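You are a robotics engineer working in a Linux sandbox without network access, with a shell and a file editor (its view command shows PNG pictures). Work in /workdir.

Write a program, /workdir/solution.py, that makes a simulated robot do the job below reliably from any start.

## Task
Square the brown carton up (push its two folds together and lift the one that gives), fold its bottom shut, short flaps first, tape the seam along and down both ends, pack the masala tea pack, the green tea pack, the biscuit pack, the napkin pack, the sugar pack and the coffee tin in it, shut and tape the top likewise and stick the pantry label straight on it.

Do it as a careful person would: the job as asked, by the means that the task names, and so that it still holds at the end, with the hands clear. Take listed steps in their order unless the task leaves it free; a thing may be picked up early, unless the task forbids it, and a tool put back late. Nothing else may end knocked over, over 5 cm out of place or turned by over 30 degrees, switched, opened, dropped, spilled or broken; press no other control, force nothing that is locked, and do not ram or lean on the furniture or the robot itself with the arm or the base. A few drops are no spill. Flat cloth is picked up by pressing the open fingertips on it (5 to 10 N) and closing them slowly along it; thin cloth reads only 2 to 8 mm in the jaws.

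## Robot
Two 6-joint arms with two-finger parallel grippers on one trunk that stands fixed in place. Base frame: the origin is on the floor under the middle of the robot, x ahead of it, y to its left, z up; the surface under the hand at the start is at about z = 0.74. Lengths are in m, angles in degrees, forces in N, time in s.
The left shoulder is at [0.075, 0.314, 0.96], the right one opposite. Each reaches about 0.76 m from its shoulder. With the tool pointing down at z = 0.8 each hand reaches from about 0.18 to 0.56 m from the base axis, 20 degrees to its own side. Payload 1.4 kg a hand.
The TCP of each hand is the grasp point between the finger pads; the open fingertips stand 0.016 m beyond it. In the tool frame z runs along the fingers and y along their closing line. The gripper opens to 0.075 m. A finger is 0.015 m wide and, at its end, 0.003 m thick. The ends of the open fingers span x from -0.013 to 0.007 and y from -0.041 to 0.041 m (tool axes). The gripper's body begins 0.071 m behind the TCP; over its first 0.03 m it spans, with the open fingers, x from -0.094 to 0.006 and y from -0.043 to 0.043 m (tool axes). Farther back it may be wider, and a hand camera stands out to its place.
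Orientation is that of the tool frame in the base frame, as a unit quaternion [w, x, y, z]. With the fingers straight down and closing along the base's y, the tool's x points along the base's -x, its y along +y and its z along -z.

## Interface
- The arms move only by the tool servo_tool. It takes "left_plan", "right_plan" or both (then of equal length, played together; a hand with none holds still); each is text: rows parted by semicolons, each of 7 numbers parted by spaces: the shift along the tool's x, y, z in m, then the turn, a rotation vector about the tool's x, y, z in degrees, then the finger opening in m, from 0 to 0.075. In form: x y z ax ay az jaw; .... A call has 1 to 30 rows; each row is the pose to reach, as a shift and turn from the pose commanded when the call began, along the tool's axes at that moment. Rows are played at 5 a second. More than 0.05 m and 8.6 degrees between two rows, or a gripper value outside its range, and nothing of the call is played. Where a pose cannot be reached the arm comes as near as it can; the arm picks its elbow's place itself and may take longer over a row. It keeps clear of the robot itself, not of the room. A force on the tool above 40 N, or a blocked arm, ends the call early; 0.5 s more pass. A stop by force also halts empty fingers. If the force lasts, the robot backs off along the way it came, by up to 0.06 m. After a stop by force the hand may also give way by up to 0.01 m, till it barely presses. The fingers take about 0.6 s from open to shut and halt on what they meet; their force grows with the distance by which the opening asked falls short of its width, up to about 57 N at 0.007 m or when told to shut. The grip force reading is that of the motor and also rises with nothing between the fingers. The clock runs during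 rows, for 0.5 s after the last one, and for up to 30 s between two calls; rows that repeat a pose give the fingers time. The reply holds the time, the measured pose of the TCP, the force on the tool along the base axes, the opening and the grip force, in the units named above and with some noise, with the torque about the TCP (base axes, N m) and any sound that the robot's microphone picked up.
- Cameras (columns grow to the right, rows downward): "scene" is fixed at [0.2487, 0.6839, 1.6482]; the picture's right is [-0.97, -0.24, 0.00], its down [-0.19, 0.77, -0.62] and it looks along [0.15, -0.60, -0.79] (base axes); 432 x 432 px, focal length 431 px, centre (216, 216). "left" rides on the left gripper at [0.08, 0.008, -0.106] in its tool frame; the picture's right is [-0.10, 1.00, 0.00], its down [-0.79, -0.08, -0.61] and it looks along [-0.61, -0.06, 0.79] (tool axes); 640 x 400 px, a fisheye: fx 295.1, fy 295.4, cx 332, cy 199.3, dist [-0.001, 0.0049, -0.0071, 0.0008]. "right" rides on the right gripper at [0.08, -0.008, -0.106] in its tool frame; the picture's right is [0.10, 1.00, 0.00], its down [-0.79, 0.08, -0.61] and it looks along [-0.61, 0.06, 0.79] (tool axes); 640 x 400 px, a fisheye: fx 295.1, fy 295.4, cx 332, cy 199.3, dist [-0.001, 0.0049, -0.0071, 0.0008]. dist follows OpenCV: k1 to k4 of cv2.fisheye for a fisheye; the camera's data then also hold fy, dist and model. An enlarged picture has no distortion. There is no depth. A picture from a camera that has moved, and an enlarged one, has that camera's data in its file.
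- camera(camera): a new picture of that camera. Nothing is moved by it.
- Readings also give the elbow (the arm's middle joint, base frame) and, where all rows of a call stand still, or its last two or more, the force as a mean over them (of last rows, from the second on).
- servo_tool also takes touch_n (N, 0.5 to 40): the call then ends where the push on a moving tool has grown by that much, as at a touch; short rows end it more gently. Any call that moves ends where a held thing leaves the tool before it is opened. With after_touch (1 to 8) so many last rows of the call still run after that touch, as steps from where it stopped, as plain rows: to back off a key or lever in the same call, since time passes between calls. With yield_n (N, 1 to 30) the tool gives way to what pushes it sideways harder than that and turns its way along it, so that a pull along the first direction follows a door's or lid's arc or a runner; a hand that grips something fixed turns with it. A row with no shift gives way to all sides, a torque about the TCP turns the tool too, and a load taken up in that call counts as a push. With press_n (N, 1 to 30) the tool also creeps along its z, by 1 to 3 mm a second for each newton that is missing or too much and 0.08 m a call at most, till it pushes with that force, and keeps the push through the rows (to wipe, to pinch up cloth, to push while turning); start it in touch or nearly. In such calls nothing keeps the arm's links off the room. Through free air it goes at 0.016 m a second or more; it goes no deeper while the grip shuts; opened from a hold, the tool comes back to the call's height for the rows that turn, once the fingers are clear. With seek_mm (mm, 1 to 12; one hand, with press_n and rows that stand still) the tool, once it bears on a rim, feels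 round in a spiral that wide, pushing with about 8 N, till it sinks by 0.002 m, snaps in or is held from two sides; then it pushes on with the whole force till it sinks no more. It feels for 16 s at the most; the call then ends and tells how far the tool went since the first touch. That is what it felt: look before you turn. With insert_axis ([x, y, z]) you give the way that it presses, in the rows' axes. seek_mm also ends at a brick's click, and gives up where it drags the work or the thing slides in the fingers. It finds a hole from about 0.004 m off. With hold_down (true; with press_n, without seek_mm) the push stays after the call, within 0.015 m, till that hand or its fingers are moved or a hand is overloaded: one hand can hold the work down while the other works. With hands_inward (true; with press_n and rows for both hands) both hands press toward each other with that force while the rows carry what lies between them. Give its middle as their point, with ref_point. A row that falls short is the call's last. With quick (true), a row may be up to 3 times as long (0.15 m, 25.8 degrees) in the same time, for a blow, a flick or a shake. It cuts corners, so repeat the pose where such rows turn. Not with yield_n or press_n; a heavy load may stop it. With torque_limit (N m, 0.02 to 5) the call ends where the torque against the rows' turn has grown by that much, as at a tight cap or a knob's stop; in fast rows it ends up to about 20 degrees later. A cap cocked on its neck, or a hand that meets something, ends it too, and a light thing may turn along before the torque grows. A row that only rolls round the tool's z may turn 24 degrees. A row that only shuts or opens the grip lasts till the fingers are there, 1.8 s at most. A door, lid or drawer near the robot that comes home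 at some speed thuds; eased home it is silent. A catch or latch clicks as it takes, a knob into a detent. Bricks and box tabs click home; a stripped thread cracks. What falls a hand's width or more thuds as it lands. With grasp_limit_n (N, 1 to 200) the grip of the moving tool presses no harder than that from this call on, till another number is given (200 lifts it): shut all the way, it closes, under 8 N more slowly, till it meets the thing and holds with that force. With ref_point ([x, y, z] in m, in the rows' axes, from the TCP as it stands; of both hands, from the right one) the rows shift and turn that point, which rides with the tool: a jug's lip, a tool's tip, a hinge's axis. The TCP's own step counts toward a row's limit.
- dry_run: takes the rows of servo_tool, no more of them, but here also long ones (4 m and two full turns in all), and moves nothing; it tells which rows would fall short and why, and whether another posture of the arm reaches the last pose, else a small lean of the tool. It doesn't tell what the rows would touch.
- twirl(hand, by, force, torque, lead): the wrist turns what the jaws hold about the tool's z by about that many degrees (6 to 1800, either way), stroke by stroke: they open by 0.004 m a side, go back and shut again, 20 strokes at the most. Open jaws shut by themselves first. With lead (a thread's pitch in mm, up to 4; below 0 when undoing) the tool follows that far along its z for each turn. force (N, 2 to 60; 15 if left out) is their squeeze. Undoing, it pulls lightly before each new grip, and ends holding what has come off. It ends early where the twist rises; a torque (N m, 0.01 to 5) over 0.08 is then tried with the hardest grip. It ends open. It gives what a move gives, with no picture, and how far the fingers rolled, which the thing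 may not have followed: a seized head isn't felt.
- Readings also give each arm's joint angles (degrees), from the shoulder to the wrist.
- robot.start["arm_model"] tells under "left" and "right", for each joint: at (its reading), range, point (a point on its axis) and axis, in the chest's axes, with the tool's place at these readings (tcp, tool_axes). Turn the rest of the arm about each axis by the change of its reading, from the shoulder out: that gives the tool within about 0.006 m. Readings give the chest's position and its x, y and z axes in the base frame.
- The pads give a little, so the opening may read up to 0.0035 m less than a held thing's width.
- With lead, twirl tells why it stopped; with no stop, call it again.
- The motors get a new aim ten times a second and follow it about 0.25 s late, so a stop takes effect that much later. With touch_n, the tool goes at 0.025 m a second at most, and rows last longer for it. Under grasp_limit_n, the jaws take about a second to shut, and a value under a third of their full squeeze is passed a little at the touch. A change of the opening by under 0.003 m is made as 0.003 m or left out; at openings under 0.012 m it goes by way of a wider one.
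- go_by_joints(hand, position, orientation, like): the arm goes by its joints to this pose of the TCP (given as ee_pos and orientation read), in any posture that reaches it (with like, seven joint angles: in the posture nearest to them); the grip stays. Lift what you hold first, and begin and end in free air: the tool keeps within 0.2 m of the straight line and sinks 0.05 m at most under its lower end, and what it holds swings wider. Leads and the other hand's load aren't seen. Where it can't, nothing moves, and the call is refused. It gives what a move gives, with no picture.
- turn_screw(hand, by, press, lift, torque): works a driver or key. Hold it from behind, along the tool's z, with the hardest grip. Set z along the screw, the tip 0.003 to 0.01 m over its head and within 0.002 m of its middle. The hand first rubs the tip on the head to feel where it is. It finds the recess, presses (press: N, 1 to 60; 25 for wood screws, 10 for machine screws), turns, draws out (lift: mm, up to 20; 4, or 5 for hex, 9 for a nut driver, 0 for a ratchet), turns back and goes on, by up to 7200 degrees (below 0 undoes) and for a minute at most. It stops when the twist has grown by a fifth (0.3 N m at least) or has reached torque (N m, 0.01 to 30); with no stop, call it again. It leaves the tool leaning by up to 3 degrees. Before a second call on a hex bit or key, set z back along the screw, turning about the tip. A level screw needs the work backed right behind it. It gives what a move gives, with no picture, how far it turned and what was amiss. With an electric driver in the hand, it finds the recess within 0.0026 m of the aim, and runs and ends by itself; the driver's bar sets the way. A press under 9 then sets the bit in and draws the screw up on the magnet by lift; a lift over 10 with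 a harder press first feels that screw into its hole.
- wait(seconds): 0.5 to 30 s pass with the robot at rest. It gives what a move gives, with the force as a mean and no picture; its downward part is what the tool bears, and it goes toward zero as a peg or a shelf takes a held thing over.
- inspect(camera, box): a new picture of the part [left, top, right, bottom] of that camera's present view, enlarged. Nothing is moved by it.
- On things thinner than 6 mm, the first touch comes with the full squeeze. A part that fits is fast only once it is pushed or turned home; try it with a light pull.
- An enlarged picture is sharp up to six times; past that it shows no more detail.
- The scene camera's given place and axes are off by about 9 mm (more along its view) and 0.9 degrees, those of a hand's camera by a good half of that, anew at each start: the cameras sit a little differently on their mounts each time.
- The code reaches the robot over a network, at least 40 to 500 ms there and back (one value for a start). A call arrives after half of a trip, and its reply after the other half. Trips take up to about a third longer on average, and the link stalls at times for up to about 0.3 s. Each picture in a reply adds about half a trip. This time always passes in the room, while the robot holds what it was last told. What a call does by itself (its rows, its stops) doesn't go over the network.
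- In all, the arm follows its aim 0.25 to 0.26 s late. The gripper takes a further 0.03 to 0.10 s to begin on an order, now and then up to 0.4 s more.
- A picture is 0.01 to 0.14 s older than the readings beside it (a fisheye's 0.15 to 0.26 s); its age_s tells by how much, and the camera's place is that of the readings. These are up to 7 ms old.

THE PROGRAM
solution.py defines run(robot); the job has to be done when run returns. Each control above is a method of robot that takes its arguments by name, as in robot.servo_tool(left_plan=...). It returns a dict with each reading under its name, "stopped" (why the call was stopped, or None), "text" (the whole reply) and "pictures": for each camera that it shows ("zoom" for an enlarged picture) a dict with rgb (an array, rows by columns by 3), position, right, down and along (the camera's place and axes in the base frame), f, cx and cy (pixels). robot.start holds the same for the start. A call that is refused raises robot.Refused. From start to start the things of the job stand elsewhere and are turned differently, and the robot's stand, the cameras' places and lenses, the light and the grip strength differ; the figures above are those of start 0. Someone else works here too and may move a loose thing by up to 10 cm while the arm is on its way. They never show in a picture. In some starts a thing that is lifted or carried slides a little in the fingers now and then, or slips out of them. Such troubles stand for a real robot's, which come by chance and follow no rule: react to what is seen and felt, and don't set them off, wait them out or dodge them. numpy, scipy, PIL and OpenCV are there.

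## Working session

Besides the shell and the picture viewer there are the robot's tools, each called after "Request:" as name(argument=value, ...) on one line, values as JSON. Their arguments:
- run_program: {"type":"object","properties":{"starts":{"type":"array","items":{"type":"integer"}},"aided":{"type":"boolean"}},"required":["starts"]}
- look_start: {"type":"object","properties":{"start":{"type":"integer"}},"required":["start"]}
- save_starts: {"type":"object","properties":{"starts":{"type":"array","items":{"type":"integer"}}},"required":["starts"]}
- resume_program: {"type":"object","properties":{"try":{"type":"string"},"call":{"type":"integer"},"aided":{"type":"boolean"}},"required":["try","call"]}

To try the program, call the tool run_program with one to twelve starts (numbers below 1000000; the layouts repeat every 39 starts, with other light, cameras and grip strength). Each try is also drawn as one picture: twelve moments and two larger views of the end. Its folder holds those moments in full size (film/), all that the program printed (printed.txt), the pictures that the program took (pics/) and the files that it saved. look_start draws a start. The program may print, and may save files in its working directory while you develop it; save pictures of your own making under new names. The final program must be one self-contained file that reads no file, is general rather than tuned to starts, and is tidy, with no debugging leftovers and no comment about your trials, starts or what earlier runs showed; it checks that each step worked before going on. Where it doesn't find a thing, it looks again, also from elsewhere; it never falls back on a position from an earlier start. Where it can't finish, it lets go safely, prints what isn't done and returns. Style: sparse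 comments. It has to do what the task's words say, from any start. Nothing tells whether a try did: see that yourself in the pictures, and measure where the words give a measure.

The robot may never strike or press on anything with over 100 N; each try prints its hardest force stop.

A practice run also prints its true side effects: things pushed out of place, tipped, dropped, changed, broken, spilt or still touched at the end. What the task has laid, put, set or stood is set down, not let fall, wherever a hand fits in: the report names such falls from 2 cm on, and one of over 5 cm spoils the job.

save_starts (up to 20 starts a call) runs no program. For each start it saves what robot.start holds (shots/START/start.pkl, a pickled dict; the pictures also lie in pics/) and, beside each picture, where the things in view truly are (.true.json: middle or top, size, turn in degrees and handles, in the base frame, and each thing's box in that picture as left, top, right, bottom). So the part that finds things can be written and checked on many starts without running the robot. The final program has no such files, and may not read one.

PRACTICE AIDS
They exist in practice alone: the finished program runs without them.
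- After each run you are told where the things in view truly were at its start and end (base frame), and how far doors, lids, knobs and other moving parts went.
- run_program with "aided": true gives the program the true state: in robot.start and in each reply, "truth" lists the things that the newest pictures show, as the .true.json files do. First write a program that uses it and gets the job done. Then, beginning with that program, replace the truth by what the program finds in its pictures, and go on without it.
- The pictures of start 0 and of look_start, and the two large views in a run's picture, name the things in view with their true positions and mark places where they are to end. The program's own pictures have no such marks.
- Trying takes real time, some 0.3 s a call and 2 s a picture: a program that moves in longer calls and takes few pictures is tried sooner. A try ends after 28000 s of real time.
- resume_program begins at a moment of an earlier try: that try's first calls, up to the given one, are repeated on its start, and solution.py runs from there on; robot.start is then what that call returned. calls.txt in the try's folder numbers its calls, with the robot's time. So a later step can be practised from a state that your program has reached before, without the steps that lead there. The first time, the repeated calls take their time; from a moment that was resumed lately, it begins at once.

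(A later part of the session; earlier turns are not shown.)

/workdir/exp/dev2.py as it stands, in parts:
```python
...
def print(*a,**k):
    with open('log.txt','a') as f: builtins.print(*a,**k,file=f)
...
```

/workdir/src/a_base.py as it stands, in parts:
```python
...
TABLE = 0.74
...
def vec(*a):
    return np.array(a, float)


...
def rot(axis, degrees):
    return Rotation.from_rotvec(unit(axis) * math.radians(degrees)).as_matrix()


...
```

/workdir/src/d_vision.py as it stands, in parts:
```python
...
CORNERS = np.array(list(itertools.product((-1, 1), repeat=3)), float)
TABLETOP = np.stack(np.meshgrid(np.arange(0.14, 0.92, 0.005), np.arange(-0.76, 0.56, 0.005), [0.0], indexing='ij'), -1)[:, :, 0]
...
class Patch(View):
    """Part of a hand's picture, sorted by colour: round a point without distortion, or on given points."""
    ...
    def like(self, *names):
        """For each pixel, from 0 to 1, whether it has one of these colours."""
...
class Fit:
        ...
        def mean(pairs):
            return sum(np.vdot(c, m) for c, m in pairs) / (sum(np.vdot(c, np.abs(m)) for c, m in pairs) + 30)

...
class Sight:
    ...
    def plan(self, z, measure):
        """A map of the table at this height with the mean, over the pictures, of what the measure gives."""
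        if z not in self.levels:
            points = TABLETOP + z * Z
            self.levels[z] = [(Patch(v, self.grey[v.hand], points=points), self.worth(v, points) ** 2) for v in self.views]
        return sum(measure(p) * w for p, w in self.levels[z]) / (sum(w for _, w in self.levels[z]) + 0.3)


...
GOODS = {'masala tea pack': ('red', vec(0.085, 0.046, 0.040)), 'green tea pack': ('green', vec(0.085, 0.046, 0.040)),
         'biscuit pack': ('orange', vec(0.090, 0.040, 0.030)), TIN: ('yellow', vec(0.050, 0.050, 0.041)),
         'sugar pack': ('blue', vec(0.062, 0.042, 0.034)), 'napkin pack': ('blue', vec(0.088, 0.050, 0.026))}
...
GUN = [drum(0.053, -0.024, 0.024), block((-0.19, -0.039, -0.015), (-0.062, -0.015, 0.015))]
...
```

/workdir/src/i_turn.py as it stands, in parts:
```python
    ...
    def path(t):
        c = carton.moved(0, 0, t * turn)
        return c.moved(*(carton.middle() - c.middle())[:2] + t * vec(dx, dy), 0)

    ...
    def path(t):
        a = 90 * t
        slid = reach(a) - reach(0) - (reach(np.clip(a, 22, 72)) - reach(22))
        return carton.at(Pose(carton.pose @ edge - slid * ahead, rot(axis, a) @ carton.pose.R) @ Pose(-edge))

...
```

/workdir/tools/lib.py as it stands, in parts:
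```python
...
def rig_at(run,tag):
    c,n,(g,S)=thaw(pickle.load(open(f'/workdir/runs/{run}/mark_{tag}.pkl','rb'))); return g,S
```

```bash
cd /workdir; cat src/k_tape.py src/z_run.py
```

```text
ROLLER, GUN_WEIGHT = vec(0.1045, -0.058, 0), (vec(-0.01, -0.015, 0), 4.2)
GUN_BALLS = np.array([(0, 0, 0, 0.056), (0.06, -0.04, 0, 0.034), (0.1045, -0.058, 0.015, 0.015), (0.1045, -0.058, -0.015, 0.015),
                      (-0.12, -0.027, 0, 0.018), (-0.175, -0.027, 0, 0.018)])
GUN_TAPE = [GUN[0], drum(0.012, -0.024, 0.024, ROLLER), np.array([(*p, z) for p in ((0.047, 0.025), (0.094, -0.064)) for z in (-0.024, 0.024)])]
GUN_JAW, TAPED_AT = 0.06, flat((0.01, 0, 7), 0)


def gun_grip(lean, way, along, aside=0):
    """The hand's pose in the gun's frame, across the handle."""
    return Pose([along, -0.027, 0.0004 * aside - 0.008], rot(X, -aside) @ frame(vec(sind(lean), 0, -cosd(lean)), y=way * Y))


TAPING, HANGING = gun_grip(25, -1, -0.083), gun_grip(22, -1, -0.075)
TURNING = [gun_grip(20, 1, -0.115)] + [gun_grip(lean, 1, -0.145, aside) for aside in (0, 12, 24) for lean in (20, 30, 40)]


def gun_reach(rig, grip, *poses):
    return rig.arm['right'].margin(*[(pose @ grip).shifted(up * Z) for pose in poses for up in (0, 0.09)])


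def search_gun(rig, scene):
    scene.gun = scene.sure('tape gun', find_gun(look_round(rig, scene, (2, 4, 5, 6), ['right']), scene.boxes('gun')))


def see_gun(rig, scene):
    """Looks at the gun from where the right hand is. True if it is about where it was thought to be."""
    old = scene.gun
    pose, quality = find_gun(Sight(rig, [rig.look('right')]), near=old)
    if quality < 0.6 or np.linalg.norm(pose.p - old.p) > 0.025:
        search_gun(rig, scene)
        return False
    scene.gun = pose
    return True


def grasp_gun(rig, scene, grip):
    """Shuts the right hand on the gun's handle. False if the gun was not there."""
    rig.travel('right', (scene.gun @ grip).shifted(0.085 * Z), scene.boxes(), jaw=OPEN)
    if not see_gun(rig, scene) or gun_reach(rig, grip, scene.gun) < 2.5:
        return False
    at, scene.gun_home = scene.gun @ grip, scene.gun_home or scene.gun
    rig.move(right=(at.shifted(0.045 * Z), GUN_JAW), speed=0.1)
    rig.move(right=at.shifted(rig.settle('right', at.shifted(0.045 * Z), within=0.003)), speed=0.06)
    if not rig.ended and rig.pose('right').p[2] < at.p[2] + 0.009:
        rig.settle('right', at)
        rig.move(right=[0.0] * 4, grasp_limit_n=200)
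        if 0.017 < rig.width('right') < 0.034:
            return True
    rig.move(right=[GUN_JAW, GUN_JAW, at.shifted(0.085 * Z)], speed=0.1)
    return False


def release_gun(rig, scene, pose):
    rig.load['right'], rig.weight['right'], scene.gun = None, None, pose
    rig.move(right=[GUN_JAW] * 3 + [(rig.cmd['right'].shifted(0.085 * Z), OPEN)], speed=0.08)


def slide_gun(rig, scene, goal, askew=8):
    """Draws and turns the gun on the table."""
    for _ in range(6):
        if np.linalg.norm(scene.gun.p - goal.p) < 0.02 and angle(scene.gun.R, goal.R) < askew:
            return
        grip = max(TURNING, key=lambda grip: min(gun_reach(rig, grip, scene.gun, goal), 8))
        if grasp_gun(rig, scene, grip):
            path = [scene.gun.toward(goal, t) @ grip for t in np.linspace(0, 1, 5)]
            rig.move(right=[rig.arm['right'].braced(p, [(p.p, -1.5 * Z)]) for p in path] + path[-1:], speed=0.06, spin=25)
            release_gun(rig, scene, goal)
            see_gun(rig, scene)
    raise Failed('the tape gun could not be turned')


def plan_gun_rest(rig, scene):
    """The nearest pose in which the gun can be taken for taping."""
    options, boxes = [], scene.boxes('gun')
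    grips = [grip for grip in TURNING if gun_reach(rig, grip, scene.gun) > 5] or TURNING
    for turn, dx, dy in itertools.product(range(0, 71, 5), np.arange(-0.21, 0.04, 0.03), np.arange(-0.03, 0.16, 0.03)):
        pose = Pose(scene.gun.p + (dx, dy, 0), rot(Z, turn) @ scene.gun.R)
        reach = gun_reach(rig, TAPING, pose)
        if reach > 6 and pose.p[1] < max(scene.gun.p[1] + 0.01, -0.38):
            reach = min(reach, max(gun_reach(rig, grip, pose) for grip in grips) + 5)
            swept = [np.c_[scene.gun.toward(pose, t) @ GUN_BALLS[:, :3], GUN_BALLS[:, 3]] for t in (0.5, 1)]
            room = min(gap(swept[0], boxes) + 0.015, gap(swept[1], boxes), rig.clearance('right', pose @ TAPING, boxes, OPEN))
            options.append((min(reach, 20) + 2 * min(reach, 11) + 1000 * min(room, 0.025) - turn / 10 - 100 * math.hypot(dx, dy), pose))
    if not options:
        raise Failed('the tape gun is out of reach')
    return max(options, key=lambda o: o[0])[1]


def hold_gun(rig, scene, grip):
    scene.grip = grip
    rig.load['right'] = np.c_[grip.inv() @ GUN_BALLS[:, :3], GUN_BALLS[:, 3]]
    rig.weight['right'] = grip.inv() @ GUN_WEIGHT[0], GUN_WEIGHT[1]


def has_gun(rig):
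    return rig.width('right') > 0.017


def watch_gun(rig, scene, slide=0.007):
    """Looks from the right hand how the gun lies in the fingers. False if it has slid or turned in them."""
    view, old = rig.look('right'), scene.grip
    held = view.pose @ rig.mount['right'].inv()

    def grip(x):
        return gun_grip(x[0], -1, x[1]).shifted(x[2] * Z)

    fit = Fit([Patch(view, rig.grey['right'], held @ (0.03 * X), 0.1, 200)], lambda p: np.clip((p.tint[..., 0] - 0.17) / 0.1, -1, 1 - p.like('card')),
              lambda x: [held @ grip(x).inv() @ part for part in GUN], list(itertools.product(range(-8, 53, 10), np.arange(-0.18, -0.065, 0.01), [0])),
              (4, 0.005, 0.003), lambda x: 0.003 * (((x[0] - 22) / 10) ** 2 + (x[2] / 0.006) ** 2))
    if fit.quality > 0.6:
        hold_gun(rig, scene, grip(fit.x))
    print('watch',np.round(fit.x*(1,1000,1000)),round(fit.quality,2))
    return has_gun(rig) and abs(scene.grip.p[0] - old.p[0]) < slide and angle(scene.grip.R, old.R) < 10


def take_gun(rig, scene):
    for _ in range(5):
        if gun_reach(rig, TAPING, scene.gun) < 6:
            slide_gun(rig, scene, plan_gun_rest(rig, scene))
        if grasp_gun(rig, scene, TAPING):
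            scene.holster, scene.gun = scene.gun, None
            hold_gun(rig, scene, TAPING)
            rig.move(right=(scene.holster @ TAPING).shifted(0.06 * Z), speed=0.06)
            if has_gun(rig):
                return
            release_gun(rig, scene, scene.holster)
    raise Failed('the tape gun could not be taken')


def put_gun(rig, scene):
    watch_gun(rig, scene)
    for _ in range(3):
        if has_gun(rig):
            rig.travel('right', (scene.holster @ scene.grip).shifted(0.06 * Z), scene.boxes(), speed=0.08, spin=20)
        if not has_gun(rig):
            release_gun(rig, scene, None)
            return search_gun(rig, scene)
        if watch_gun(rig, scene, 0.015):
            break
    at = scene.holster @ Pose(scene.grip.p, min(scene.grip.R, HANGING.R, key=lambda R: R[0, 2]))
    rig.move(right=at.shifted(0.015 * Z), speed=0.05, spin=20)
    trim = rig.settle('right', at.shifted(0.015 * Z), within=0.004)
    rig.weight['right'] = None
    rig.move(right=[at.shifted(trim * (1, 1, 0) + up * Z) for up in (0.025, 0.012, 0.002)], speed=0.04); gs(rig,scene,'down',at)
    release_gun(rig, scene, scene.holster)


def gun_over(carton, along, up, lean):
    """The gun's pose with its roller this far along the seam and above the rim, leaning ahead by this angle."""
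    ahead = carton.pose.R[:, 1]
    x, y = -cosd(lean) * Z - sind(lean) * ahead, sind(lean) * Z - cosd(lean) * ahead
    R = np.column_stack([x, y, cross(x, y)])
    return Pose(carton.pose @ vec(0, along, up) - R @ ROLLER, R)


def find_grip(sight, held, grip):
    """The hand's pose in the gun's frame, from the outline of the roll, the tape and the roller."""
    def moved(x):
        return grip @ Pose(x[:3], from_rotvec(np.radians(x[3:])))

    def shape(x):
        gun = held @ moved(x).inv()
        return [gun @ part for part in GUN_TAPE]

    patches = [Patch(v, sight.grey[v.hand], held @ grip.inv() @ vec(0.03, -0.02, 0), 0.14, 256) for v in sight.views]
    spread = vec(0.012, 0.003, 0.006, 2, 8, 2)
    fit = Fit(patches, lambda p: p.like('red', 'orange') - p.like('grey') * (1 - p.dark), shape,
              [vec(0, 0, 0, 0, a, 0) for a in (-10, 0, 10)], spread / 2, lambda x: 0.002 * np.sum((x / spread) ** 2))
    return moved(fit.x), fit.quality


def see_grip(rig, scene):
    held, grip = rig.pose('right'), scene.grip
    rig.travel('left', vantage(rig, 'left', held @ grip.inv() @ np.vstack(GUN_TAPE), scene.boxes()), scene.boxes(), jaw=OPEN)
    sight = Sight(rig, [rig.look(h) for h in HANDS])
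    seen, quality = find_grip(sight, held, grip)
    print('grip',seen,round(quality,2),'true',grip_truth(rig))
    return seen if quality > 0.6 else None


def hold_flaps(rig, scene):
    """The left hand presses both long flaps shut, a finger on each, and so holds the carton on the table."""
    carton = scene.carton
    R = carton.pose.R @ rot(X, -45) @ frame(-Z, x=Y)

    def at(up, force):
        point = carton.pose @ vec(0, 0.075, up)
        return rig.arm['left'].braced(Pose(point - R @ vec(0.007, 0, 0.016), R), [(point, force * Z)])

    rig.travel('left', at(0.085, 0), scene.boxes(), jaw=OPEN)
    rig.settle('left', at(0.085, 0), within=0.003)
    firm = 12 if min(carton.flaps.values()) < 80 else 4
    rig.move(left=[at(0.045, firm / 6), at(0.02, firm * 2 / 3), at(0.003, 12), (at(0.003, 13), 0.045)], speed=0.05)
    return rig.pose('left').p[2] < at(0.016, 0).p[2]


def lift_off(rig, scene):
    if np.linalg.norm(rig.pose('left').p - scene.carton.pose.p) < 0.13:
        rig.move(left=[rig.pose('left'), rig.pose('left').shifted(scene.carton.pose.R @ vec(0, 0.03, 0.05))], speed=0.06)
        rest(rig, scene, 'left')


def lay_strip(rig, scene, grip):
    """Rolls tape up the right wall and along the seam, and dips the gun beyond the far end, where its blade cuts."""
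    carton, trim = scene.carton, np.zeros(3)
    wall, top, ahead = -LONG / 2 - 0.0137, 0.016, carton.pose.R[:, 1]

    def at(along, up, lean, force=0 * Z):
        gun = gun_over(carton, along, up, lean).shifted(carton.pose.R @ trim)
        return rig.arm['right'].braced(gun @ grip, [(gun @ ROLLER, force)])

    def roller():
        return carton.pose.inv() @ (rig.pose('right') @ grip.inv() @ ROLLER)

    def go(*way, free):
        rig.move(right=[at(*w) for w in way], speed=0.04)
        trim[:] += 0.7 * (vec(0, *way[-1][:2]) - roller()) * free
        gs(rig,scene,f'{np.round(1000*roller()).astype(int).tolist()}',grip,'gun.txt')
        if rig.ended or np.abs(trim).max() > 0.05:
            rig.move(right=[rig.pose('right'), rig.pose('right').shifted(0.06 * Z)], speed=0.06)
            raise Failed('the tape gun was held up')

    rig.travel('right', at(wall - 0.05, -0.055, -32), scene.boxes(), speed=0.08, spin=20)
    if not watch_gun(rig, scene):
        return False
    go((wall - 0.03, -0.055, -32), free=(1, 1, 1))
    go((wall - 0.014, -0.055, -32), free=(1, 1, 1))
    go((wall, -0.055, -32, -ahead), free=(1, 0, 1))
    go((wall, -0.055, -32, -7 * ahead), free=(1, 0, 1))
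    against_wall = roller()[1]
    go((wall, -0.035, -31, -7 * ahead), free=(1, 0, 0))
    for up in np.arange(-0.015, 0.06, 0.008):
        go((wall, up, -28, -6 * ahead), free=(1, 0, 0))
        if roller()[1] > against_wall + 0.008 and roller()[2] > 0:
            break
    trim[2] = roller()[2] - top + 0.003
    go((roller()[1], top, -22, 4 * Z), (-0.10, top, -15, 8 * Z), free=(1, 0, 0))
    go((-0.07, top, -12, 8 * Z), free=(1, 1, 0))
    go((-0.035, top, -10, 8 * Z), free=(1, 1, 0))
    carton.flaps.update(near=90, far=90)
    lift_off(rig, scene)
    for along in (0.0, 0.035, 0.07, 0.1):
        go((along, top, -8, 8 * Z), free=(1, 1, 0))
    rig.heard = ''
    go((0.115, top, -8, 4 * Z), (0.13, top, -8, Z), (0.143, 0, -10), (0.15, -0.012, -10), free=0)
    for up in (-0.02, -0.035):
        if 'snap' not in rig.heard:
            go((0.165, up, -10), free=0)
    rig.move(right=[at(0.17, 0.05, -8), at(0.12, 0.07, -8)], speed=0.06); gs(rig,scene,'cut',grip)
    return True


def strip_holds(rig, scene):
    """Looks whether the flaps are shut, with tape along the seam and down the right wall."""
    carton = see_carton(rig, scene, flaps=('near', 'far'))
    tail = np.linspace((0, 0, -0.008), (0, 0, -0.036), 10) - (LONG + CARD) / 2 * Y
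    out, along = carton.hinge('right')[1], taped(scene.sight, carton, SEAM, Z)
    rig.travel('right', vantage(rig, 'right', carton.pose @ np.vstack([tail - 0.05 * X, tail + 0.05 * X]), scene.boxes(), out), scene.boxes())
    down = taped(Sight(rig, [rig.look('right')]), carton, tail, out); print('taped', along, down)
    if min(carton.flaps['near'], carton.flaps['far']) < 70 or along < 0.88 or down < 0.75:
        return False
    carton.flaps.update(near=90, far=90)
    return True


def tape_once(rig, scene):
    """Takes the gun, lays a strip and puts the gun down again. False if it did not come to that."""
    take_gun(rig, scene)
    try:
        rig.travel('right', gun_over(scene.carton, -0.23, 0.03, -25) @ HANGING, scene.boxes(), speed=0.08, spin=20); gs(rig,scene,'shown',HANGING)
        grip = watch_gun(rig, scene, 0.022) and see_grip(rig, scene)
        return grip and hold_flaps(rig, scene) and lay_strip(rig, scene, grip)
    finally:
        lift_off(rig, scene)
        put_gun(rig, scene)


def tape_end(rig, scene):
    for _ in range(4):
        bring(rig, scene, scene.bench @ TAPED_AT, near=0.025, askew=8)
        if not tape_once(rig, scene):
            see_carton(rig, scene, flaps=('near', 'far'))
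        elif strip_holds(rig, scene):
            return
    raise Failed('the tape does not hold')


def half_turn(rig, scene):
    bring(rig, scene, scene.bench @ TAPED_AT @ flat((0, 0, 180), 0))
    scene.carton = scene.carton.renamed()


def return_gun(rig, scene):
    slide_gun(rig, scene, scene.gun_home, 12)


STEPS = (('make room', make_room),
         ('square the carton up', square_up),
         ('stand it on end', lambda rig, scene: set_on_end(rig, scene, scene.bench)),
         ('fold the short bottom flaps', fold_bottom_short),
         ('fold the long bottom flaps', fold_long),
         ('tape the bottom from one end', tape_end),
         ('turn the carton round', half_turn),
         ('tape the bottom from the other end', tape_end),
         ('lay the carton on its side', lay_down),
         ('stand it on its bottom', lambda rig, scene: set_on_end(rig, scene, scene.stowage)),
         ('pack the goods', pack),
         ('fold the short top flaps', fold_top_short),
         ('fold the long top flaps', fold_long),
         ('tape the top from one end', tape_end),
         ('turn the carton round again', half_turn),
         ('tape the top from the other end', tape_end),
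         ('put the tape gun back', return_gun),
         ('stick the label on', stick_label),
         ('take the hands away', rest))


def get_clear(rig, scene):
    """Sets down whatever a hand holds and takes both hands away."""
    for hand in HANDS:
        rig.rebase(hand)
        if rig.load[hand] is not None or rig.width(hand) > rig.jaw[hand] + 0.001:
            rig.weight[hand] = None
            rig.touch(hand, -Z, 0.3)
            let_go(rig, hand, min(OPEN, rig.width(hand) + 0.02))
            rig.move(**{hand: rig.pose(hand).shifted(0.08 * Z)}, speed=0.06)
    for hand in cramped_first(rig, scene, HANDS) if scene else ():
        try:
            rest(rig, scene, hand)
        except Failed:
            rig.move(**{hand: rig.pose(hand).shifted(0.08 * Z)}, speed=0.06)


def attempt(rig, scene, name, step):
    """Does a step. After a mishap the hands get clear, the carton is looked at and the step is begun anew."""
    for _ in range(2):
        try:
            return step(rig, scene)
        except (Failed, rig.robot.Refused) as mishap:
            print(f'Trying again to {name}: {mishap}.')
            get_clear(rig, scene)
            if scene.carton is not None:
                see_carton(rig, scene)
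    return step(rig, scene)


def run(robot):
    rig, scene, todo = Rig(robot), None, list(STEPS)
    try:
        scene = take_stock(rig)
        while todo:
            attempt(rig, scene, *todo[0])
            todo.pop(0)
    except Exception as mishap:
        print(f'Stopped: {mishap}. Not done: {", ".join(name for name, _ in todo)}.')
        with contextlib.suppress(robot.Refused):
            get_clear(rig, scene)
    else:
        print('The carton is packed, taped and labelled.')
```

```bash
cd /workdir; cat src/b_motion.py; sed -n 1,60p src/h_square.py; cat tools/lib.py
```

```text
FRAME = [(Pose([0.5, 0, TABLE - 0.1]), vec(0.45, 1, 0.1)), (Pose([0.0, 0, 0.872]), vec(0.164, 0.45, 0.029)),
         (Pose([-0.04, 0, 1.3]), vec(0.03, 0.04, 0.5))] + [(Pose([0.06, y, 0.95]), vec(0.05, 0.05, 0.06)) for y in (0.3, -0.3)]
SWEEP = np.radians([0.55, 0.55, 0.5, 0.28, 0.22, 0.11])


class Failed(Exception):
    pass


class Rig:
    """Both arms: keeps the commanded poses and turns waypoints into rows."""

    def __init__(self, robot):
        self.robot = robot
        self.last, self.ended = robot.start, None
        chest = np.array(robot.start['chest position'])
        self.arm = {h: Arm(robot.start['arm_model'][h], chest) for h in HANDS}
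        self.given = {h: self.reading(h).inv() @ View(robot.start['pictures'][h]).pose for h in HANDS}
        self.mount = dict(self.given)
        self.sent = {h: self.reading(h) for h in HANDS}
        self.cmd = {h: self.pose(h) for h in HANDS}
        self.jaw = {h: min(OPEN, self.width(h)) for h in HANDS}
        self.load, self.weight, self.heard = dict.fromkeys(HANDS), dict.fromkeys(HANDS), ''
        self.feel()

    def feel(self):
        self.balls = {h: self.arm[h].balls(self.joints(h), self.shape(h)) for h in HANDS}

    def pose(self, hand):
        return self.arm[hand].true(self.reading(hand))

    def reading(self, hand):
        w, x, y, z = self.last[hand + '_orientation']
        return Pose(self.last[hand + '_ee_pos'], Rotation.from_quat([x, y, z, w]).as_matrix())

    def joints(self, hand):
        return self.arm[hand].solve(self.pose(hand))[0]

    def width(self, hand):
        return self.last[hand + '_gripper_width']

    def force(self, hand):
        return np.array(self.last[hand + '_wrist_force'])

    def move(self, left=None, right=None, speed=0.15, spin=40.0, **options):
        """Each hand gets a list of waypoints: a pose, an opening, or (pose, opening). Both lists are played in step."""
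        plans = {h: p if isinstance(p, list) else [p] for h, p in (('left', left), ('right', right)) if p is not None}
        rows = {h: [] for h in plans}
        at = {h: (self.cmd[h], self.jaw[h]) for h in plans}
        for k in range(max(len(p) for p in plans.values())):
            goal, n = {}, 1
            for h, plan in plans.items():
                w = plan[k] if k < len(plan) else None
                goal[h] = at[h] if w is None else w if isinstance(w, tuple) else (w, at[h][1]) if isinstance(w, Pose) else (at[h][0], w)
                n = max(n, np.linalg.norm(goal[h][0].p - at[h][0].p) / (0.2 * min(speed, 0.235)),
                        angle(goal[h][0].R, at[h][0].R) / (0.2 * min(spin, 41.0)))
            n = math.ceil(n - 1e-6)
            for h in plans:
                (a, ja), (b, jb) = at[h], goal[h]
                rows[h] += [(self.bearing(h, a.toward(b, i / n)), ja + (jb - ja) * i / n) for i in range(1, n + 1)]
            at = goal
        rows = self.smoothed(rows)
        total = len(next(iter(rows.values())))
        size = math.ceil(total / math.ceil(total / 30))
        for first in range(0, total, size):
            if self.play({h: r[first:first + size] for h, r in rows.items()}, **options):
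                return self.ended
        self.cmd.update({h: self.arm[h].nearest(at[h][0]) for h in plans})
        return None

    def bearing(self, hand, pose):
        """The nearest command within reach that brings the hand, with what it carries, to this pose."""
        arm, weight = self.arm[hand], self.weight[hand]
        return arm.nearest(pose if weight is None else arm.braced(pose, [(pose @ weight[0], -weight[1] * Z)]))

    def smoothed(self, rows):
        """Splits the steps that have grown too long where a pose was out of reach."""
        out = {h: [(self.arm[h].true(self.sent[h]), None)] for h in rows}
        for step in zip(*rows.values()):
            ends = {h: (out[h][-1][0], *row) for h, row in zip(rows, step)}
            n = math.ceil(max(max(np.linalg.norm(b.p - a.p) / 0.048, angle(a.R, b.R) / 8.3, 0.1) for a, b, _ in ends.values()))
            for h, (a, b, jaw) in ends.items():
                out[h] += [(a.toward(b, i / n), jaw) for i in range(1, n + 1)]
        return {h: r[1:] for h, r in out.items()}

    def play(self, rows, **options):
        for h, part in rows.items():
            back = self.sent[h].inv()
            steps = [(back @ self.arm[h].read(pose), jaw) for pose, jaw in part]
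            options[h + '_plan'] = '; '.join(
                ' '.join(f'{v:.5f}' for v in (*s.p, *np.degrees(rotvec(s.R)), min(max(jaw, 0), OPEN))) for s, jaw in steps)
        self.last = self.robot.servo_tool(**options)
        self.ended = self.last['stopped'] or next((f'{k}: {v}' for k, v in self.last.items() if 'out of reach' in k), None)
        self.heard += ' '.join(str(v) for k, v in self.last.items() if 'sound' in k or 'heard' in k)
        for h, part in rows.items():
            self.sent[h], self.jaw[h] = self.arm[h].read(part[-1][0]), part[-1][1]
            if self.ended:
                self.rebase(h)
        self.feel()
        return self.ended

    def rebase(self, hand):
        self.cmd[hand], self.sent[hand] = self.pose(hand), self.reading(hand)

    def shape(self, hand, jaw=None):
        if self.load[hand] is None:
            return hand_shape(self.jaw[hand] if jaw is None else jaw)
        return np.vstack([hand_shape(round(self.width(hand), 3)), self.load[hand]])

    def room(self, hand, q, boxes, shape=None):
        """How far the arm at these joint angles stays from the boxes, the robot and the other arm."""
        other = HANDS[hand == 'left']
        balls = self.arm[hand].balls(q, self.shape(hand) if shape is None else shape)
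        return min(gap(balls, boxes + FRAME), gap_between(balls, self.balls[other]))

    def clearance(self, hand, pose, boxes, jaw=0.0, tips=True):
        """The room that the hand has at this pose, or -1 out of reach. Its fingertips may be at the table."""
        q, reach = self.arm[hand].solve(pose)
        if reach < 4:
            return -1.0
        balls = self.arm[hand].balls(q, hand_shape(jaw))
        return min(gap(balls if tips else balls[18:], boxes), gap(balls[18:], FRAME))

    def route(self, hand, a, b, room, margin):
        """Joint angles that lead from a to b and keep this margin, or less near the ends. Two trees grow toward each other."""
        arm, random = self.arm[hand], np.random.default_rng(0)
        ends = [(q, room(q) - 0.003) for q in (a, b)]

        def toward(p, q):
            t, length, last = 0.0, np.abs(q - p) @ SWEEP + 1e-9, p
            while last is not q:
                here = q if t >= 1 else p + t * (q - p)
                spare = room(here) - min(margin, *[least + 0.1 * np.abs(here - end) @ SWEEP for end, least in ends])
                if spare < 0:
                    break
                last, t = here, t + (spare + 0.008) / length
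            return last

        def grow(tree, q):
            way = min(tree, key=lambda way: np.abs(way[-1] - q) @ SWEEP)
            tree.append(way + [toward(way[-1], q)])
            return tree[-1]

        if toward(a, b) is b:
            return [a, b]
        trees = [[[a]], [[b]]]
        for k in range(600):
            spread = 8 + k / 8
            q = arm.within(a + (b - a) * random.random() + spread * (random.normal(size=6) * (0.6, 0.7, 0.7, 1, 1, 1) - (0, 0.4, 0.3, 0, 0, 0)), 3)
            if q[2] < 35 or np.abs(arm.solve(arm.chain(q)[0])[0] - q).max() > 1:
                continue
            first = grow(trees[k % 2], q)
            second = grow(trees[1 - k % 2], first[-1])
            if second[-1] is first[-1]:
                way = (first + second[-2::-1])[::1 - k % 2 * 2]
                for _ in range(2):
                    way = [p + t * (q - p) for p, q in zip(way, way[1:]) for t in (0, 1 / 3, 2 / 3)] + [b]
                    short = [way[0]]
                    while len(way) > 1:
                        way = way[next((i for i in range(len(way) - 1, 1, -1) if toward(way[0], way[i]) is way[i]), 1):]
                        short.append(way[0])
                    way = short
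                return way
        return None

    def travel(self, hand, goal, boxes, jaw=None, speed=0.2, spin=40.0):
        """Goes to a pose by the joints, round whatever is in the way."""
        arm, jaw = self.arm[hand], self.jaw[hand] if jaw is None else jaw
        narrow = min(jaw, self.jaw[hand])
        shape = self.shape(hand, narrow)
        a, b = (arm.within(arm.solve(p)[0], 1) for p in (self.cmd[hand], goal))
        ways = (self.route(hand, a, b, lambda q: self.room(hand, q, boxes, shape), margin) for margin in (0.03, 0.02, 0.012, 0.004))
        way = next(filter(None, ways), None)
        if way is None:
            raise Failed(f'no free way for the {hand} hand')
        poses = []
        for p, q in zip(way, way[1:]):
            poses += [arm.chain(r)[0] for r in np.linspace(p, q, int(np.abs(q - p).max() / 7) + 2)[1:]]
            poses.append(poses[-1])
        self.move(**{hand: [(p, narrow) for p in poses[:-2] + [goal]] + [jaw] * int(jaw > narrow)}, speed=speed, spin=spin)
        astray = np.linalg.norm(self.pose(hand).p - goal.p) > 0.007 or angle(self.pose(hand).R, goal.R) > 2.5
        if astray and not self.ended and self.load[hand] is None:
            self.rebase(hand)
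            self.move(**{hand: goal}, speed=0.08)
        return self.ended

    def settle(self, hand, goal, weights=(1, 1, 1), within=0.002):
        """Makes up for friction and sag till the hand stands at the goal. Returns what it added to the command."""
        for _ in range(3):
            miss = (goal.p - self.pose(hand).p) * weights
            if np.linalg.norm(miss) < within or np.linalg.norm(self.cmd[hand].p + miss - goal.p) > 0.03:
                break
            self.move(**{hand: self.cmd[hand].shifted(0.9 * miss)}, speed=0.05)
        return self.cmd[hand].p - goal.p

    def wait(self, seconds):
        self.last = self.robot.wait(seconds=seconds)

    def touch(self, hand, direction, reach, step=0.005):
        """Steps along a direction till the hand no longer follows. False if nothing was met."""
        start, stuck = self.cmd[hand], 0.0
        for k in range(1, round(reach / step) + 1):
            before = self.pose(hand).p
            self.move(**{hand: start.shifted(k * step * direction)}, speed=0.05)
            went = (self.pose(hand).p - before) @ direction
            stuck = stuck + step - went if went < 0.5 * step else 0.0
            if self.ended or stuck > 0.0065 and k > 2:
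                return True
        return False

    def look(self, hand):
        view = View(self.robot.camera(camera=hand)['pictures'][hand])
        view.hand, view.jaw, view.read = hand, self.width(hand), view.pose @ self.given[hand].inv()
        return self.place(view)

    def place(self, view):
        """Gives a hand's picture the true pose of its camera and a mask of what the gripper leaves free."""
        mount = self.mount[view.hand]
        view.pose = self.arm[view.hand].true(view.read) @ mount
        rows, columns = np.indices(view.rgb.shape[:2])
        hidden = (np.hypot(columns - view.c[0], rows - view.c[1]) > 308).astype(np.uint8)
        fingers = finger_points(view.jaw)
        body = [(x, y, z) for x in (-0.098, 0.008) for y in np.linspace(-0.05, 0.05, 5) for z in (-0.068, -0.085, -0.16)]
        for part in [np.vstack([fingers[s * fingers[:, 1] > 0], (0.008, s * (view.jaw / 2 + 0.032), -0.058)]) for s in (1, -1)] + [body]:
            cv2.fillConvexPoly(hidden, cv2.convexHull(np.round(view.project(part, mount)).astype(np.int32)), 1)
        view.free = cv2.dilate(hidden, np.ones((7, 7), np.uint8)) == 0
        return view


POKE = vec(-0.003, -OPEN / 2, 0.016)


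def poke_at(y, z, tilt=18):
    """The open hand, in the flat carton's frame, with its outer fingertip at this place."""
    R = rot(X, tilt) @ leaned()
    return Pose(vec(0, y, z) - R @ POKE, R)


def plan_stations(scene):
    """Where the flat carton is squared up, where the carton is worked on and where it is packed."""
    solid = scene.boxes('carton', *GOODS)
    edge = np.array([(x, y, 0.01, 0) for x in np.linspace(-0.135, 0.135, 10) for y in np.linspace(-0.297, 0.127, 15)])
    poke = np.c_[poke_at(-0.318, 0) @ hand_shape(OPEN)[:, :3], hand_shape(OPEN)[:, 3]]

    def room(pose, balls):
        return gap(np.c_[pose @ balls[:, :3], balls[:, 3]], solid)

    least = min(room(scene.sheet, edge) - 0.002, 0.008)
    options = [flat((x, y, yaw), TABLE) for x in np.arange(0.34, 0.43, 0.01) for y in np.arange(-0.06, 0.07, 0.01) for yaw in (0, -8, 8)]
    options.sort(key=lambda p: abs(p.p[0] - max(0.36, scene.low[0] + 0.07)) + 0.5 * p.p[1] + abs(yaw_of(p)) / 300)
    for berth, pose in itertools.product((0.028, 0.018, 0.008), options):
        if room(pose, edge) > 0.012 and room(pose, poke) > berth and all(room(scene.sheet.toward(pose, t), edge) > least for t in (0.1, 0.25, 0.5, 0.75)):
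            x = max(0.35, scene.low[0] + 0.1)
            return pose, flat((x, -0.03, 0), TABLE), flat((x - 0.02, 0, 0), TABLE)
    raise Failed('there is no room for the flat carton')


def slide_sheet(rig, scene, goal):
    """Both hands press their fingertips on the flat carton and slide it."""
    for _ in range(4):
        start = see_sheet(rig, scene)
        if np.linalg.norm(start.p - goal.p) < 0.014 and angle(start.R, goal.R) < 4:
            return
        paths, above = {}, {}
        for hand, y in (('left', 0.07), ('right', -0.2)):
            spot = vec(np.clip(0.38 - (start.p[0] + goal.p[0]) / 2, -0.09, 0.09), y, SHEET_TOP)
            paths[hand] = [start.toward(goal, t) @ spot for t in np.linspace(0, 1, 6)]
            R = fingertip_on(rig, hand, paths[hand], scene.boxes('carton'))
            if R is None:
                raise Failed('the flat carton is out of reach')
            above[hand] = against(paths[hand][0] + 0.014 * Z, Z, R)
        meet(rig, scene, {h: above[h].shifted(0.02 * Z) for h in HANDS})
        rig.move(**above, speed=0.08)
        for hand, points in paths.items():
            rig.touch(hand, -Z, 0.04)
            paths[hand] = [rig.pose(hand).shifted(p - points[0]) for p in points]
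        rig.move(**{h: pressed_along(rig, h, paths[h], 5, 1.8) for h in HANDS}, speed=0.06)
        rig.move(**{h: [rig.pose(h), rig.pose(h).shifted(0.05 * Z)] for h in HANDS}, speed=0.08)
        scene.sheet = goal
    raise Failed('the flat carton could not be brought into place')


def lying_on(sheet, skew):
    return Carton(sheet @ Pose(vec(-HIGH / 2, 0, (WIDE + CARD) / 2), LYING)).skewed(skew)


def fold_open(rig, scene, sheet, start, height, hold):
import glob,json,sys,pickle,os
from PIL import Image
src=''.join(open(f).read() for f in sorted(glob.glob('/workdir/src/*.py')))+open('/workdir/exp/dev.py').read()+open('/workdir/exp/dev2.py').read()
exec(compile(src,'lib','exec'))
def load(png):
    d=json.load(open(png[:-4]+'.json')); d['rgb']=np.array(Image.open(png).convert('RGB')); return View(d)
def save(a,f='/tmp/m.png'): Image.fromarray(np.asarray(a,np.uint8)).save(f)
def lastrun(): return sorted(glob.glob('/workdir/runs/*'))[-1]
def truths(s):
    T={}
    for c in ['scene','right','left']:
        for t in json.load(open(f'/workdir/shots/{s}/pics/000_{c}.true.json'))['things']: T[t['name']]=t
    return T
def start(s): return pickle.load(open(f'/workdir/shots/{s}/start.pkl','rb'))
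S0=start(0)
ARM={h:Arm(S0['arm_model'][h],np.array(S0['chest position'])) for h in HANDS}
ITEMS=['masala tea pack','green tea pack','biscuit pack','napkin pack','sugar pack','coffee tin']
def carton0(s):
    T=truths(s)
    if 'brown carton' in T: c=T['brown carton']; return Pose([*c['centre'][:2],TABLE],rot(Z,c['yaw']+90))
    for n,off in (('left wall',(0,.04)),('back wall',(0,-.17))):
        t=T.get('brown carton '+n)
        if t:
            R=rot(Z,math.degrees(math.atan2(-t['axis'][1],-t['axis'][0]))); return Pose(vec(*t['centre'][:2],TABLE)-R@vec(*off,0),R)
def surveyed(run):
    """offline rig, calibrated views, seen points, truth"""
    S,pics,T=pickle.load(open(f'/workdir/runs/{run}/survey.pkl','rb'))
    class Rb: start=S
    g=_Rig(Rb); views=[]
    for h,p,jaw in pics[:14]:
        v=View(p); v.hand,v.jaw,v.read=h,jaw,v.pose@g.given[h].inv(); views.append(g.place(v))
    f=f'/workdir/runs/{run}/calib.pkl'
    if os.path.exists(f):
        z,m,pts=pickle.load(open(f,'rb'))
        for h in HANDS: g.arm[h].zero=z[h]; g.mount[h]=Pose(*m[h])
        for v in views: g.place(v)
    else:
        pts=calibrate(g,views); pickle.dump(({h:g.arm[h].zero for h in HANDS},{h:(g.mount[h].p,g.mount[h].R) for h in HANDS},pts),open(f,'wb'))
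    return g,views,pts,T
def boxlines(im,v,P,half,col=(255,0,255),k=1):
    c=np.array(list(itertools.product((-1,1),repeat=3)))*half
    for i,j in itertools.combinations(range(8),2):
        if (c[i]!=c[j]).sum()==1: cv2.polylines(im,[np.round((v.project(P@np.linspace(c[i],c[j],8))+.5)*k*8-4).astype(np.int32)],False,col,1,cv2.LINE_AA,3)
def grid(ims,cols):
    ims=list(ims)+[0*ims[0]]*(-len(ims)%cols); return np.vstack([np.hstack(ims[k:k+cols]) for k in range(0,len(ims),cols)])
import builtins; print=builtins.print
np.set_printoptions(suppress=True,linewidth=200,precision=3)
BaseRig=_Rig
def stocked(run):
    """offline rig, calibrated views, points, truth from either kind of survey"""
    f=f'/workdir/runs/{run}/stocked.pkl'
    if os.path.exists(f): return thaw(pickle.load(open(f,'rb')))
    if os.path.exists(f'/workdir/runs/{run}/stock.pkl'):
        g,views,touches,T=thaw(pickle.load(open(f'/workdir/runs/{run}/stock.pkl','rb'))); pts=calibrate(g,views,touches)
    else:
        g,views,pts,T=surveyed(run); g.grey={h:table_colour([v for v in views if v.hand==h]) for h in HANDS}
    pickle.dump(freeze((g,views,pts,T)),open(f,'wb')); return g,views,pts,T
def hand_view(g,png,hand='left',jaw=OPEN):
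    v=load(png); v.hand,v.jaw,v.read=hand,jaw,v.pose@g.given[hand].inv(); return g.place(v)
def rig_at(run,tag):
    c,n,(g,S)=thaw(pickle.load(open(f'/workdir/runs/{run}/mark_{tag}.pkl','rb'))); return g,S
```

```bash
cd /workdir; cat > /tmp/t2.py <<'E'
import sys; sys.path.insert(0,'/workdir/tools')
from lib import *
def near_edge(sight):
    xs = np.arange(0.1, 0.36, 0.003)
    best = []
    for yaw in range(-6, 7, 2):
        points = np.stack(np.meshgrid(xs, np.arange(-0.55, 0.4, 0.01), [TABLE], indexing='ij'), -1)[:, :, 0] @ rot(Z, yaw).T
        total, seen = 0, 0
        for view in sight.views:
            p = Patch(view, sight.grey[view.hand], points=points)
            ok = p.free[4:] & p.free[:-4]
            total = total + (np.clip((p.light[4:] - p.light[:-4]) / 0.15, 0, 1) * p.like('grey')[4:] * ok).sum(1)
            seen = seen + ok.sum(1)
        sc=total / (seen + 60)
        k=sc.argmax(); sec=sc[np.abs(np.arange(len(sc))-k)>6].max()
        best.append((sc[k], xs[2:-2][k], yaw, sec, seen[k]))
    return max(best)
seen=set()
for f in sorted(glob.glob('runs/*/mark_stock.pkl'))[::-1]:
    run=f.split('/')[1]; st=int(run.split('start')[1])
    if st%39 in seen: continue
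    try: g2,S=rig_at(run,'stock'); s=S.sight
    except Exception as e: continue
    seen.add(st%39)
    try:
        b=near_edge(s); P=S.fixed[0][0]
        foot=P@vec(-0.05,0,-0.15)
        print(run,st%39,np.round(b,3),'placard foot',foot[:2].round(3),'diff',round(foot[0]-b[1],3),'low',S.low[0].round(3),'goods',min((P@(CORNERS*GOODS[n][1]/2))[:,0].min() for n,P in S.goods.items()).round(3),'gun',(S.gun@GUN[1])[:,0].min().round(3))
    except Exception as e: print(run,e)
E
python3 /tmp/t2.py
```

```text
109_start141 24 [  0.557   0.247   0.      0.426 545.   ] placard foot [0.723 0.058] diff 0.476 low 0.19 goods 0.345 gun 0.38
109_start140 23 [  0.87    0.286   0.      0.281 643.   ] placard foot [0.768 0.118] diff 0.482 low 0.294 goods 0.294 gun 0.349
109_start132 15 [  0.722   0.19    2.      0.13  386.   ] placard foot [0.669 0.191] diff 0.479 low 0.211 goods 0.241 gun 0.264
109_start131 14 [  0.735   0.178   0.      0.346 361.   ] placard foot [0.662 0.024] diff 0.484 low 0.194 goods 0.194 gun 0.314
109_start130 13 [  0.848   0.283   0.      0.313 635.   ] placard foot [0.752 0.039] diff 0.469 low 0.301 goods 0.334 gun 0.373
109_start126 9 [  0.337   0.154  -4.      0.174 367.   ] placard foot [0.607 0.093] diff 0.453 low 0.19 goods 0.222 gun 0.273
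109_start121 4 [  0.768   0.289   0.      0.399 608.   ] placard foot [ 0.743 -0.017] diff 0.454 low 0.249 goods 0.356 gun 0.394
109_start120 3 [  0.475   0.175   2.      0.169 338.   ] placard foot [0.663 0.129] diff 0.488 low 0.19 goods 0.228 gun 0.303
106_start98 20 [  0.763   0.238   0.      0.283 526.   ] placard foot [0.716 0.076] diff 0.478 low 0.252 goods 0.252 gun 0.394
106_start97 19 [  0.626   0.169  -2.      0.237 359.   ] placard foot [0.601 0.029] diff 0.432 low 0.19 goods 0.155 gun 0.149
106_start115 37 [  0.468   0.244  -2.      0.313 523.   ] placard foot [ 0.722 -0.049] diff 0.478 low 0.19 goods 0.268 gun 0.3
106_start112 34 [  0.799   0.238   0.      0.21  558.   ] placard foot [0.678 0.112] diff 0.44 low 0.272 goods 0.272 gun 0.384
106_start110 32 [  0.763   0.229   0.      0.301 561.   ] placard foot [ 0.707 -0.063] diff 0.478 low 0.245 goods 0.252 gun 0.29
106_start106 28 [  0.812   0.235   0.      0.287 538.   ] placard foot [0.659 0.163] diff 0.424 low 0.245 goods 0.245 gun 0.4
106_start105 27 [  0.766   0.193   0.      0.344 373.   ] placard foot [0.672 0.017] diff 0.479 low 0.219 goods 0.219 gun 0.347
104_start60 21 [  0.689   0.283   0.      0.234 618.   ] placard foot [ 0.767 -0.037] diff 0.484 low 0.314 goods 0.314 gun 0.43
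104_start56 17 [  0.856   0.28    0.      0.312 606.   ] placard foot [0.761 0.033] diff 0.481 low 0.284 goods 0.284 gun 0.353
104_start55 16 [  0.818   0.229   0.      0.277 544.   ] placard foot [0.693 0.167] diff 0.464 low 0.257 goods 0.299 gun 0.314
104_start50 11 [  0.86    0.244   0.      0.436 534.   ] placard foot [0.723 0.076] diff 0.479 low 0.267 goods 0.316 gun 0.345
104_start47 8 [  0.849   0.235   0.      0.389 537.   ] placard foot [0.714 0.082] diff 0.479 low 0.254 goods 0.254 gun 0.428
104_start45 6 [  0.827   0.232   2.      0.374 525.   ] placard foot [0.711 0.149] diff 0.479 low 0.255 goods 0.255 gun 0.315
104_start41 2 [  0.676   0.178   0.      0.257 383.   ] placard foot [0.618 0.013] diff 0.44 low 0.199 goods 0.222 gun 0.201
104_start40 1 [  0.792   0.28    0.      0.269 602.   ] placard foot [0.744 0.103] diff 0.464 low 0.322 goods 0.322 gun 0.326
095_start7 7 [  0.718   0.232   0.      0.327 551.   ] placard foot [0.707 0.139] diff 0.475 low 0.202 goods 0.328 gun 0.379
095_start5 5 [  0.775   0.187   0.      0.456 402.   ] placard foot [0.669 0.131] diff 0.482 low 0.226 goods 0.23 gun 0.331
095_start30 30 [  0.819   0.25    0.      0.433 546.   ] placard foot [0.717 0.046] diff 0.467 low 0.315 goods 0.326 gun 0.452
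095_start25 25 [  0.599   0.283   0.      0.252 623.   ] placard foot [0.762 0.053] diff 0.479 low 0.288 goods 0.346 gun 0.396
095_start18 18 [  0.546   0.169   0.      0.178 342.   ] placard foot [0.618 0.159] diff 0.449 low 0.19 goods 0.154 gun 0.194
095_start12 12 [  0.8     0.229   0.      0.306 519.   ] placard foot [0.712 0.14 ] diff 0.483 low 0.277 goods 0.341 gun 0.277
095_start10 10 [  0.782   0.238   0.      0.373 522.   ] placard foot [0.7   0.136] diff 0.462 low 0.281 goods 0.281 gun 0.411
```

```bash
cd /workdir; cat > /tmp/t2.py <<'E'
import sys; sys.path.insert(0,'/workdir/tools')
from lib import *
def find_edge(sight):
    def step(p):
        return np.clip((np.roll(p.light, -2, 0) - np.roll(p.light, 2, 0)) / 0.15, 0, 1) * np.roll(p.like('grey'), -2, 0)
    rise = sight.plan(TABLE, step)[2:38, 60:230].mean(1)
    k=rise.argmax()
    return TABLETOP[2 + rise.argmax(), 0, 0], rise.max(), rise[np.abs(np.arange(len(rise))-k)>4].max()
seen=set()
for f in sorted(glob.glob('runs/*/mark_stock.pkl'))[::-1]:
    run=f.split('/')[1]; st=int(run.split('start')[1])
    if st%39 in seen: continue
    try: g2,S=rig_at(run,'stock'); s=S.sight
    except Exception as e: continue
    seen.add(st%39)
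    b=find_edge(s)
    print(run,st%39,np.round(b,3),'low',S.low[0].round(3))
E
python3 /tmp/t2.py
```

```text
109_start141 24 [0.24  0.626 0.53 ] low 0.19
109_start140 23 [0.285 0.925 0.439] low 0.294
109_start132 15 [0.19  0.776 0.331] low 0.211
109_start131 14 [0.175 0.883 0.588] low 0.194
109_start130 13 [0.285 0.922 0.589] low 0.301
109_start126 9 [0.165 0.435 0.157] low 0.19
109_start121 4 [0.285 0.808 0.285] low 0.249
109_start120 3 [0.175 0.65  0.242] low 0.19
106_start98 20 [0.24  0.877 0.59 ] low 0.252
106_start97 19 [0.175 0.773 0.307] low 0.19
106_start115 37 [0.24  0.534 0.469] low 0.19
106_start112 34 [0.24  0.936 0.359] low 0.272
106_start110 32 [0.23  0.857 0.588] low 0.245
106_start106 28 [0.24  0.919 0.554] low 0.245
106_start105 27 [0.2   0.924 0.348] low 0.219
104_start60 21 [0.285 0.852 0.464] low 0.314
104_start56 17 [0.28  0.912 0.471] low 0.284
104_start55 16 [0.23  0.91  0.341] low 0.257
104_start50 11 [0.245 0.969 0.507] low 0.267
104_start47 8 [0.24  0.961 0.679] low 0.254
104_start45 6 [0.235 0.925 0.422] low 0.255
104_start41 2 [0.18  0.83  0.248] low 0.199
104_start40 1 [0.285 0.862 0.481] low 0.322
095_start7 7 [0.225 0.809 0.454] low 0.202
095_start5 5 [0.195 0.918 0.35 ] low 0.226
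095_start30 30 [0.25  0.933 0.542] low 0.315
095_start25 25 [0.275 0.616 0.473] low 0.288
095_start18 18 [0.17  0.706 0.276] low 0.19
095_start12 12 [0.225 0.939 0.47 ] low 0.277
095_start10 10 [0.235 0.935 0.466] low 0.281
```

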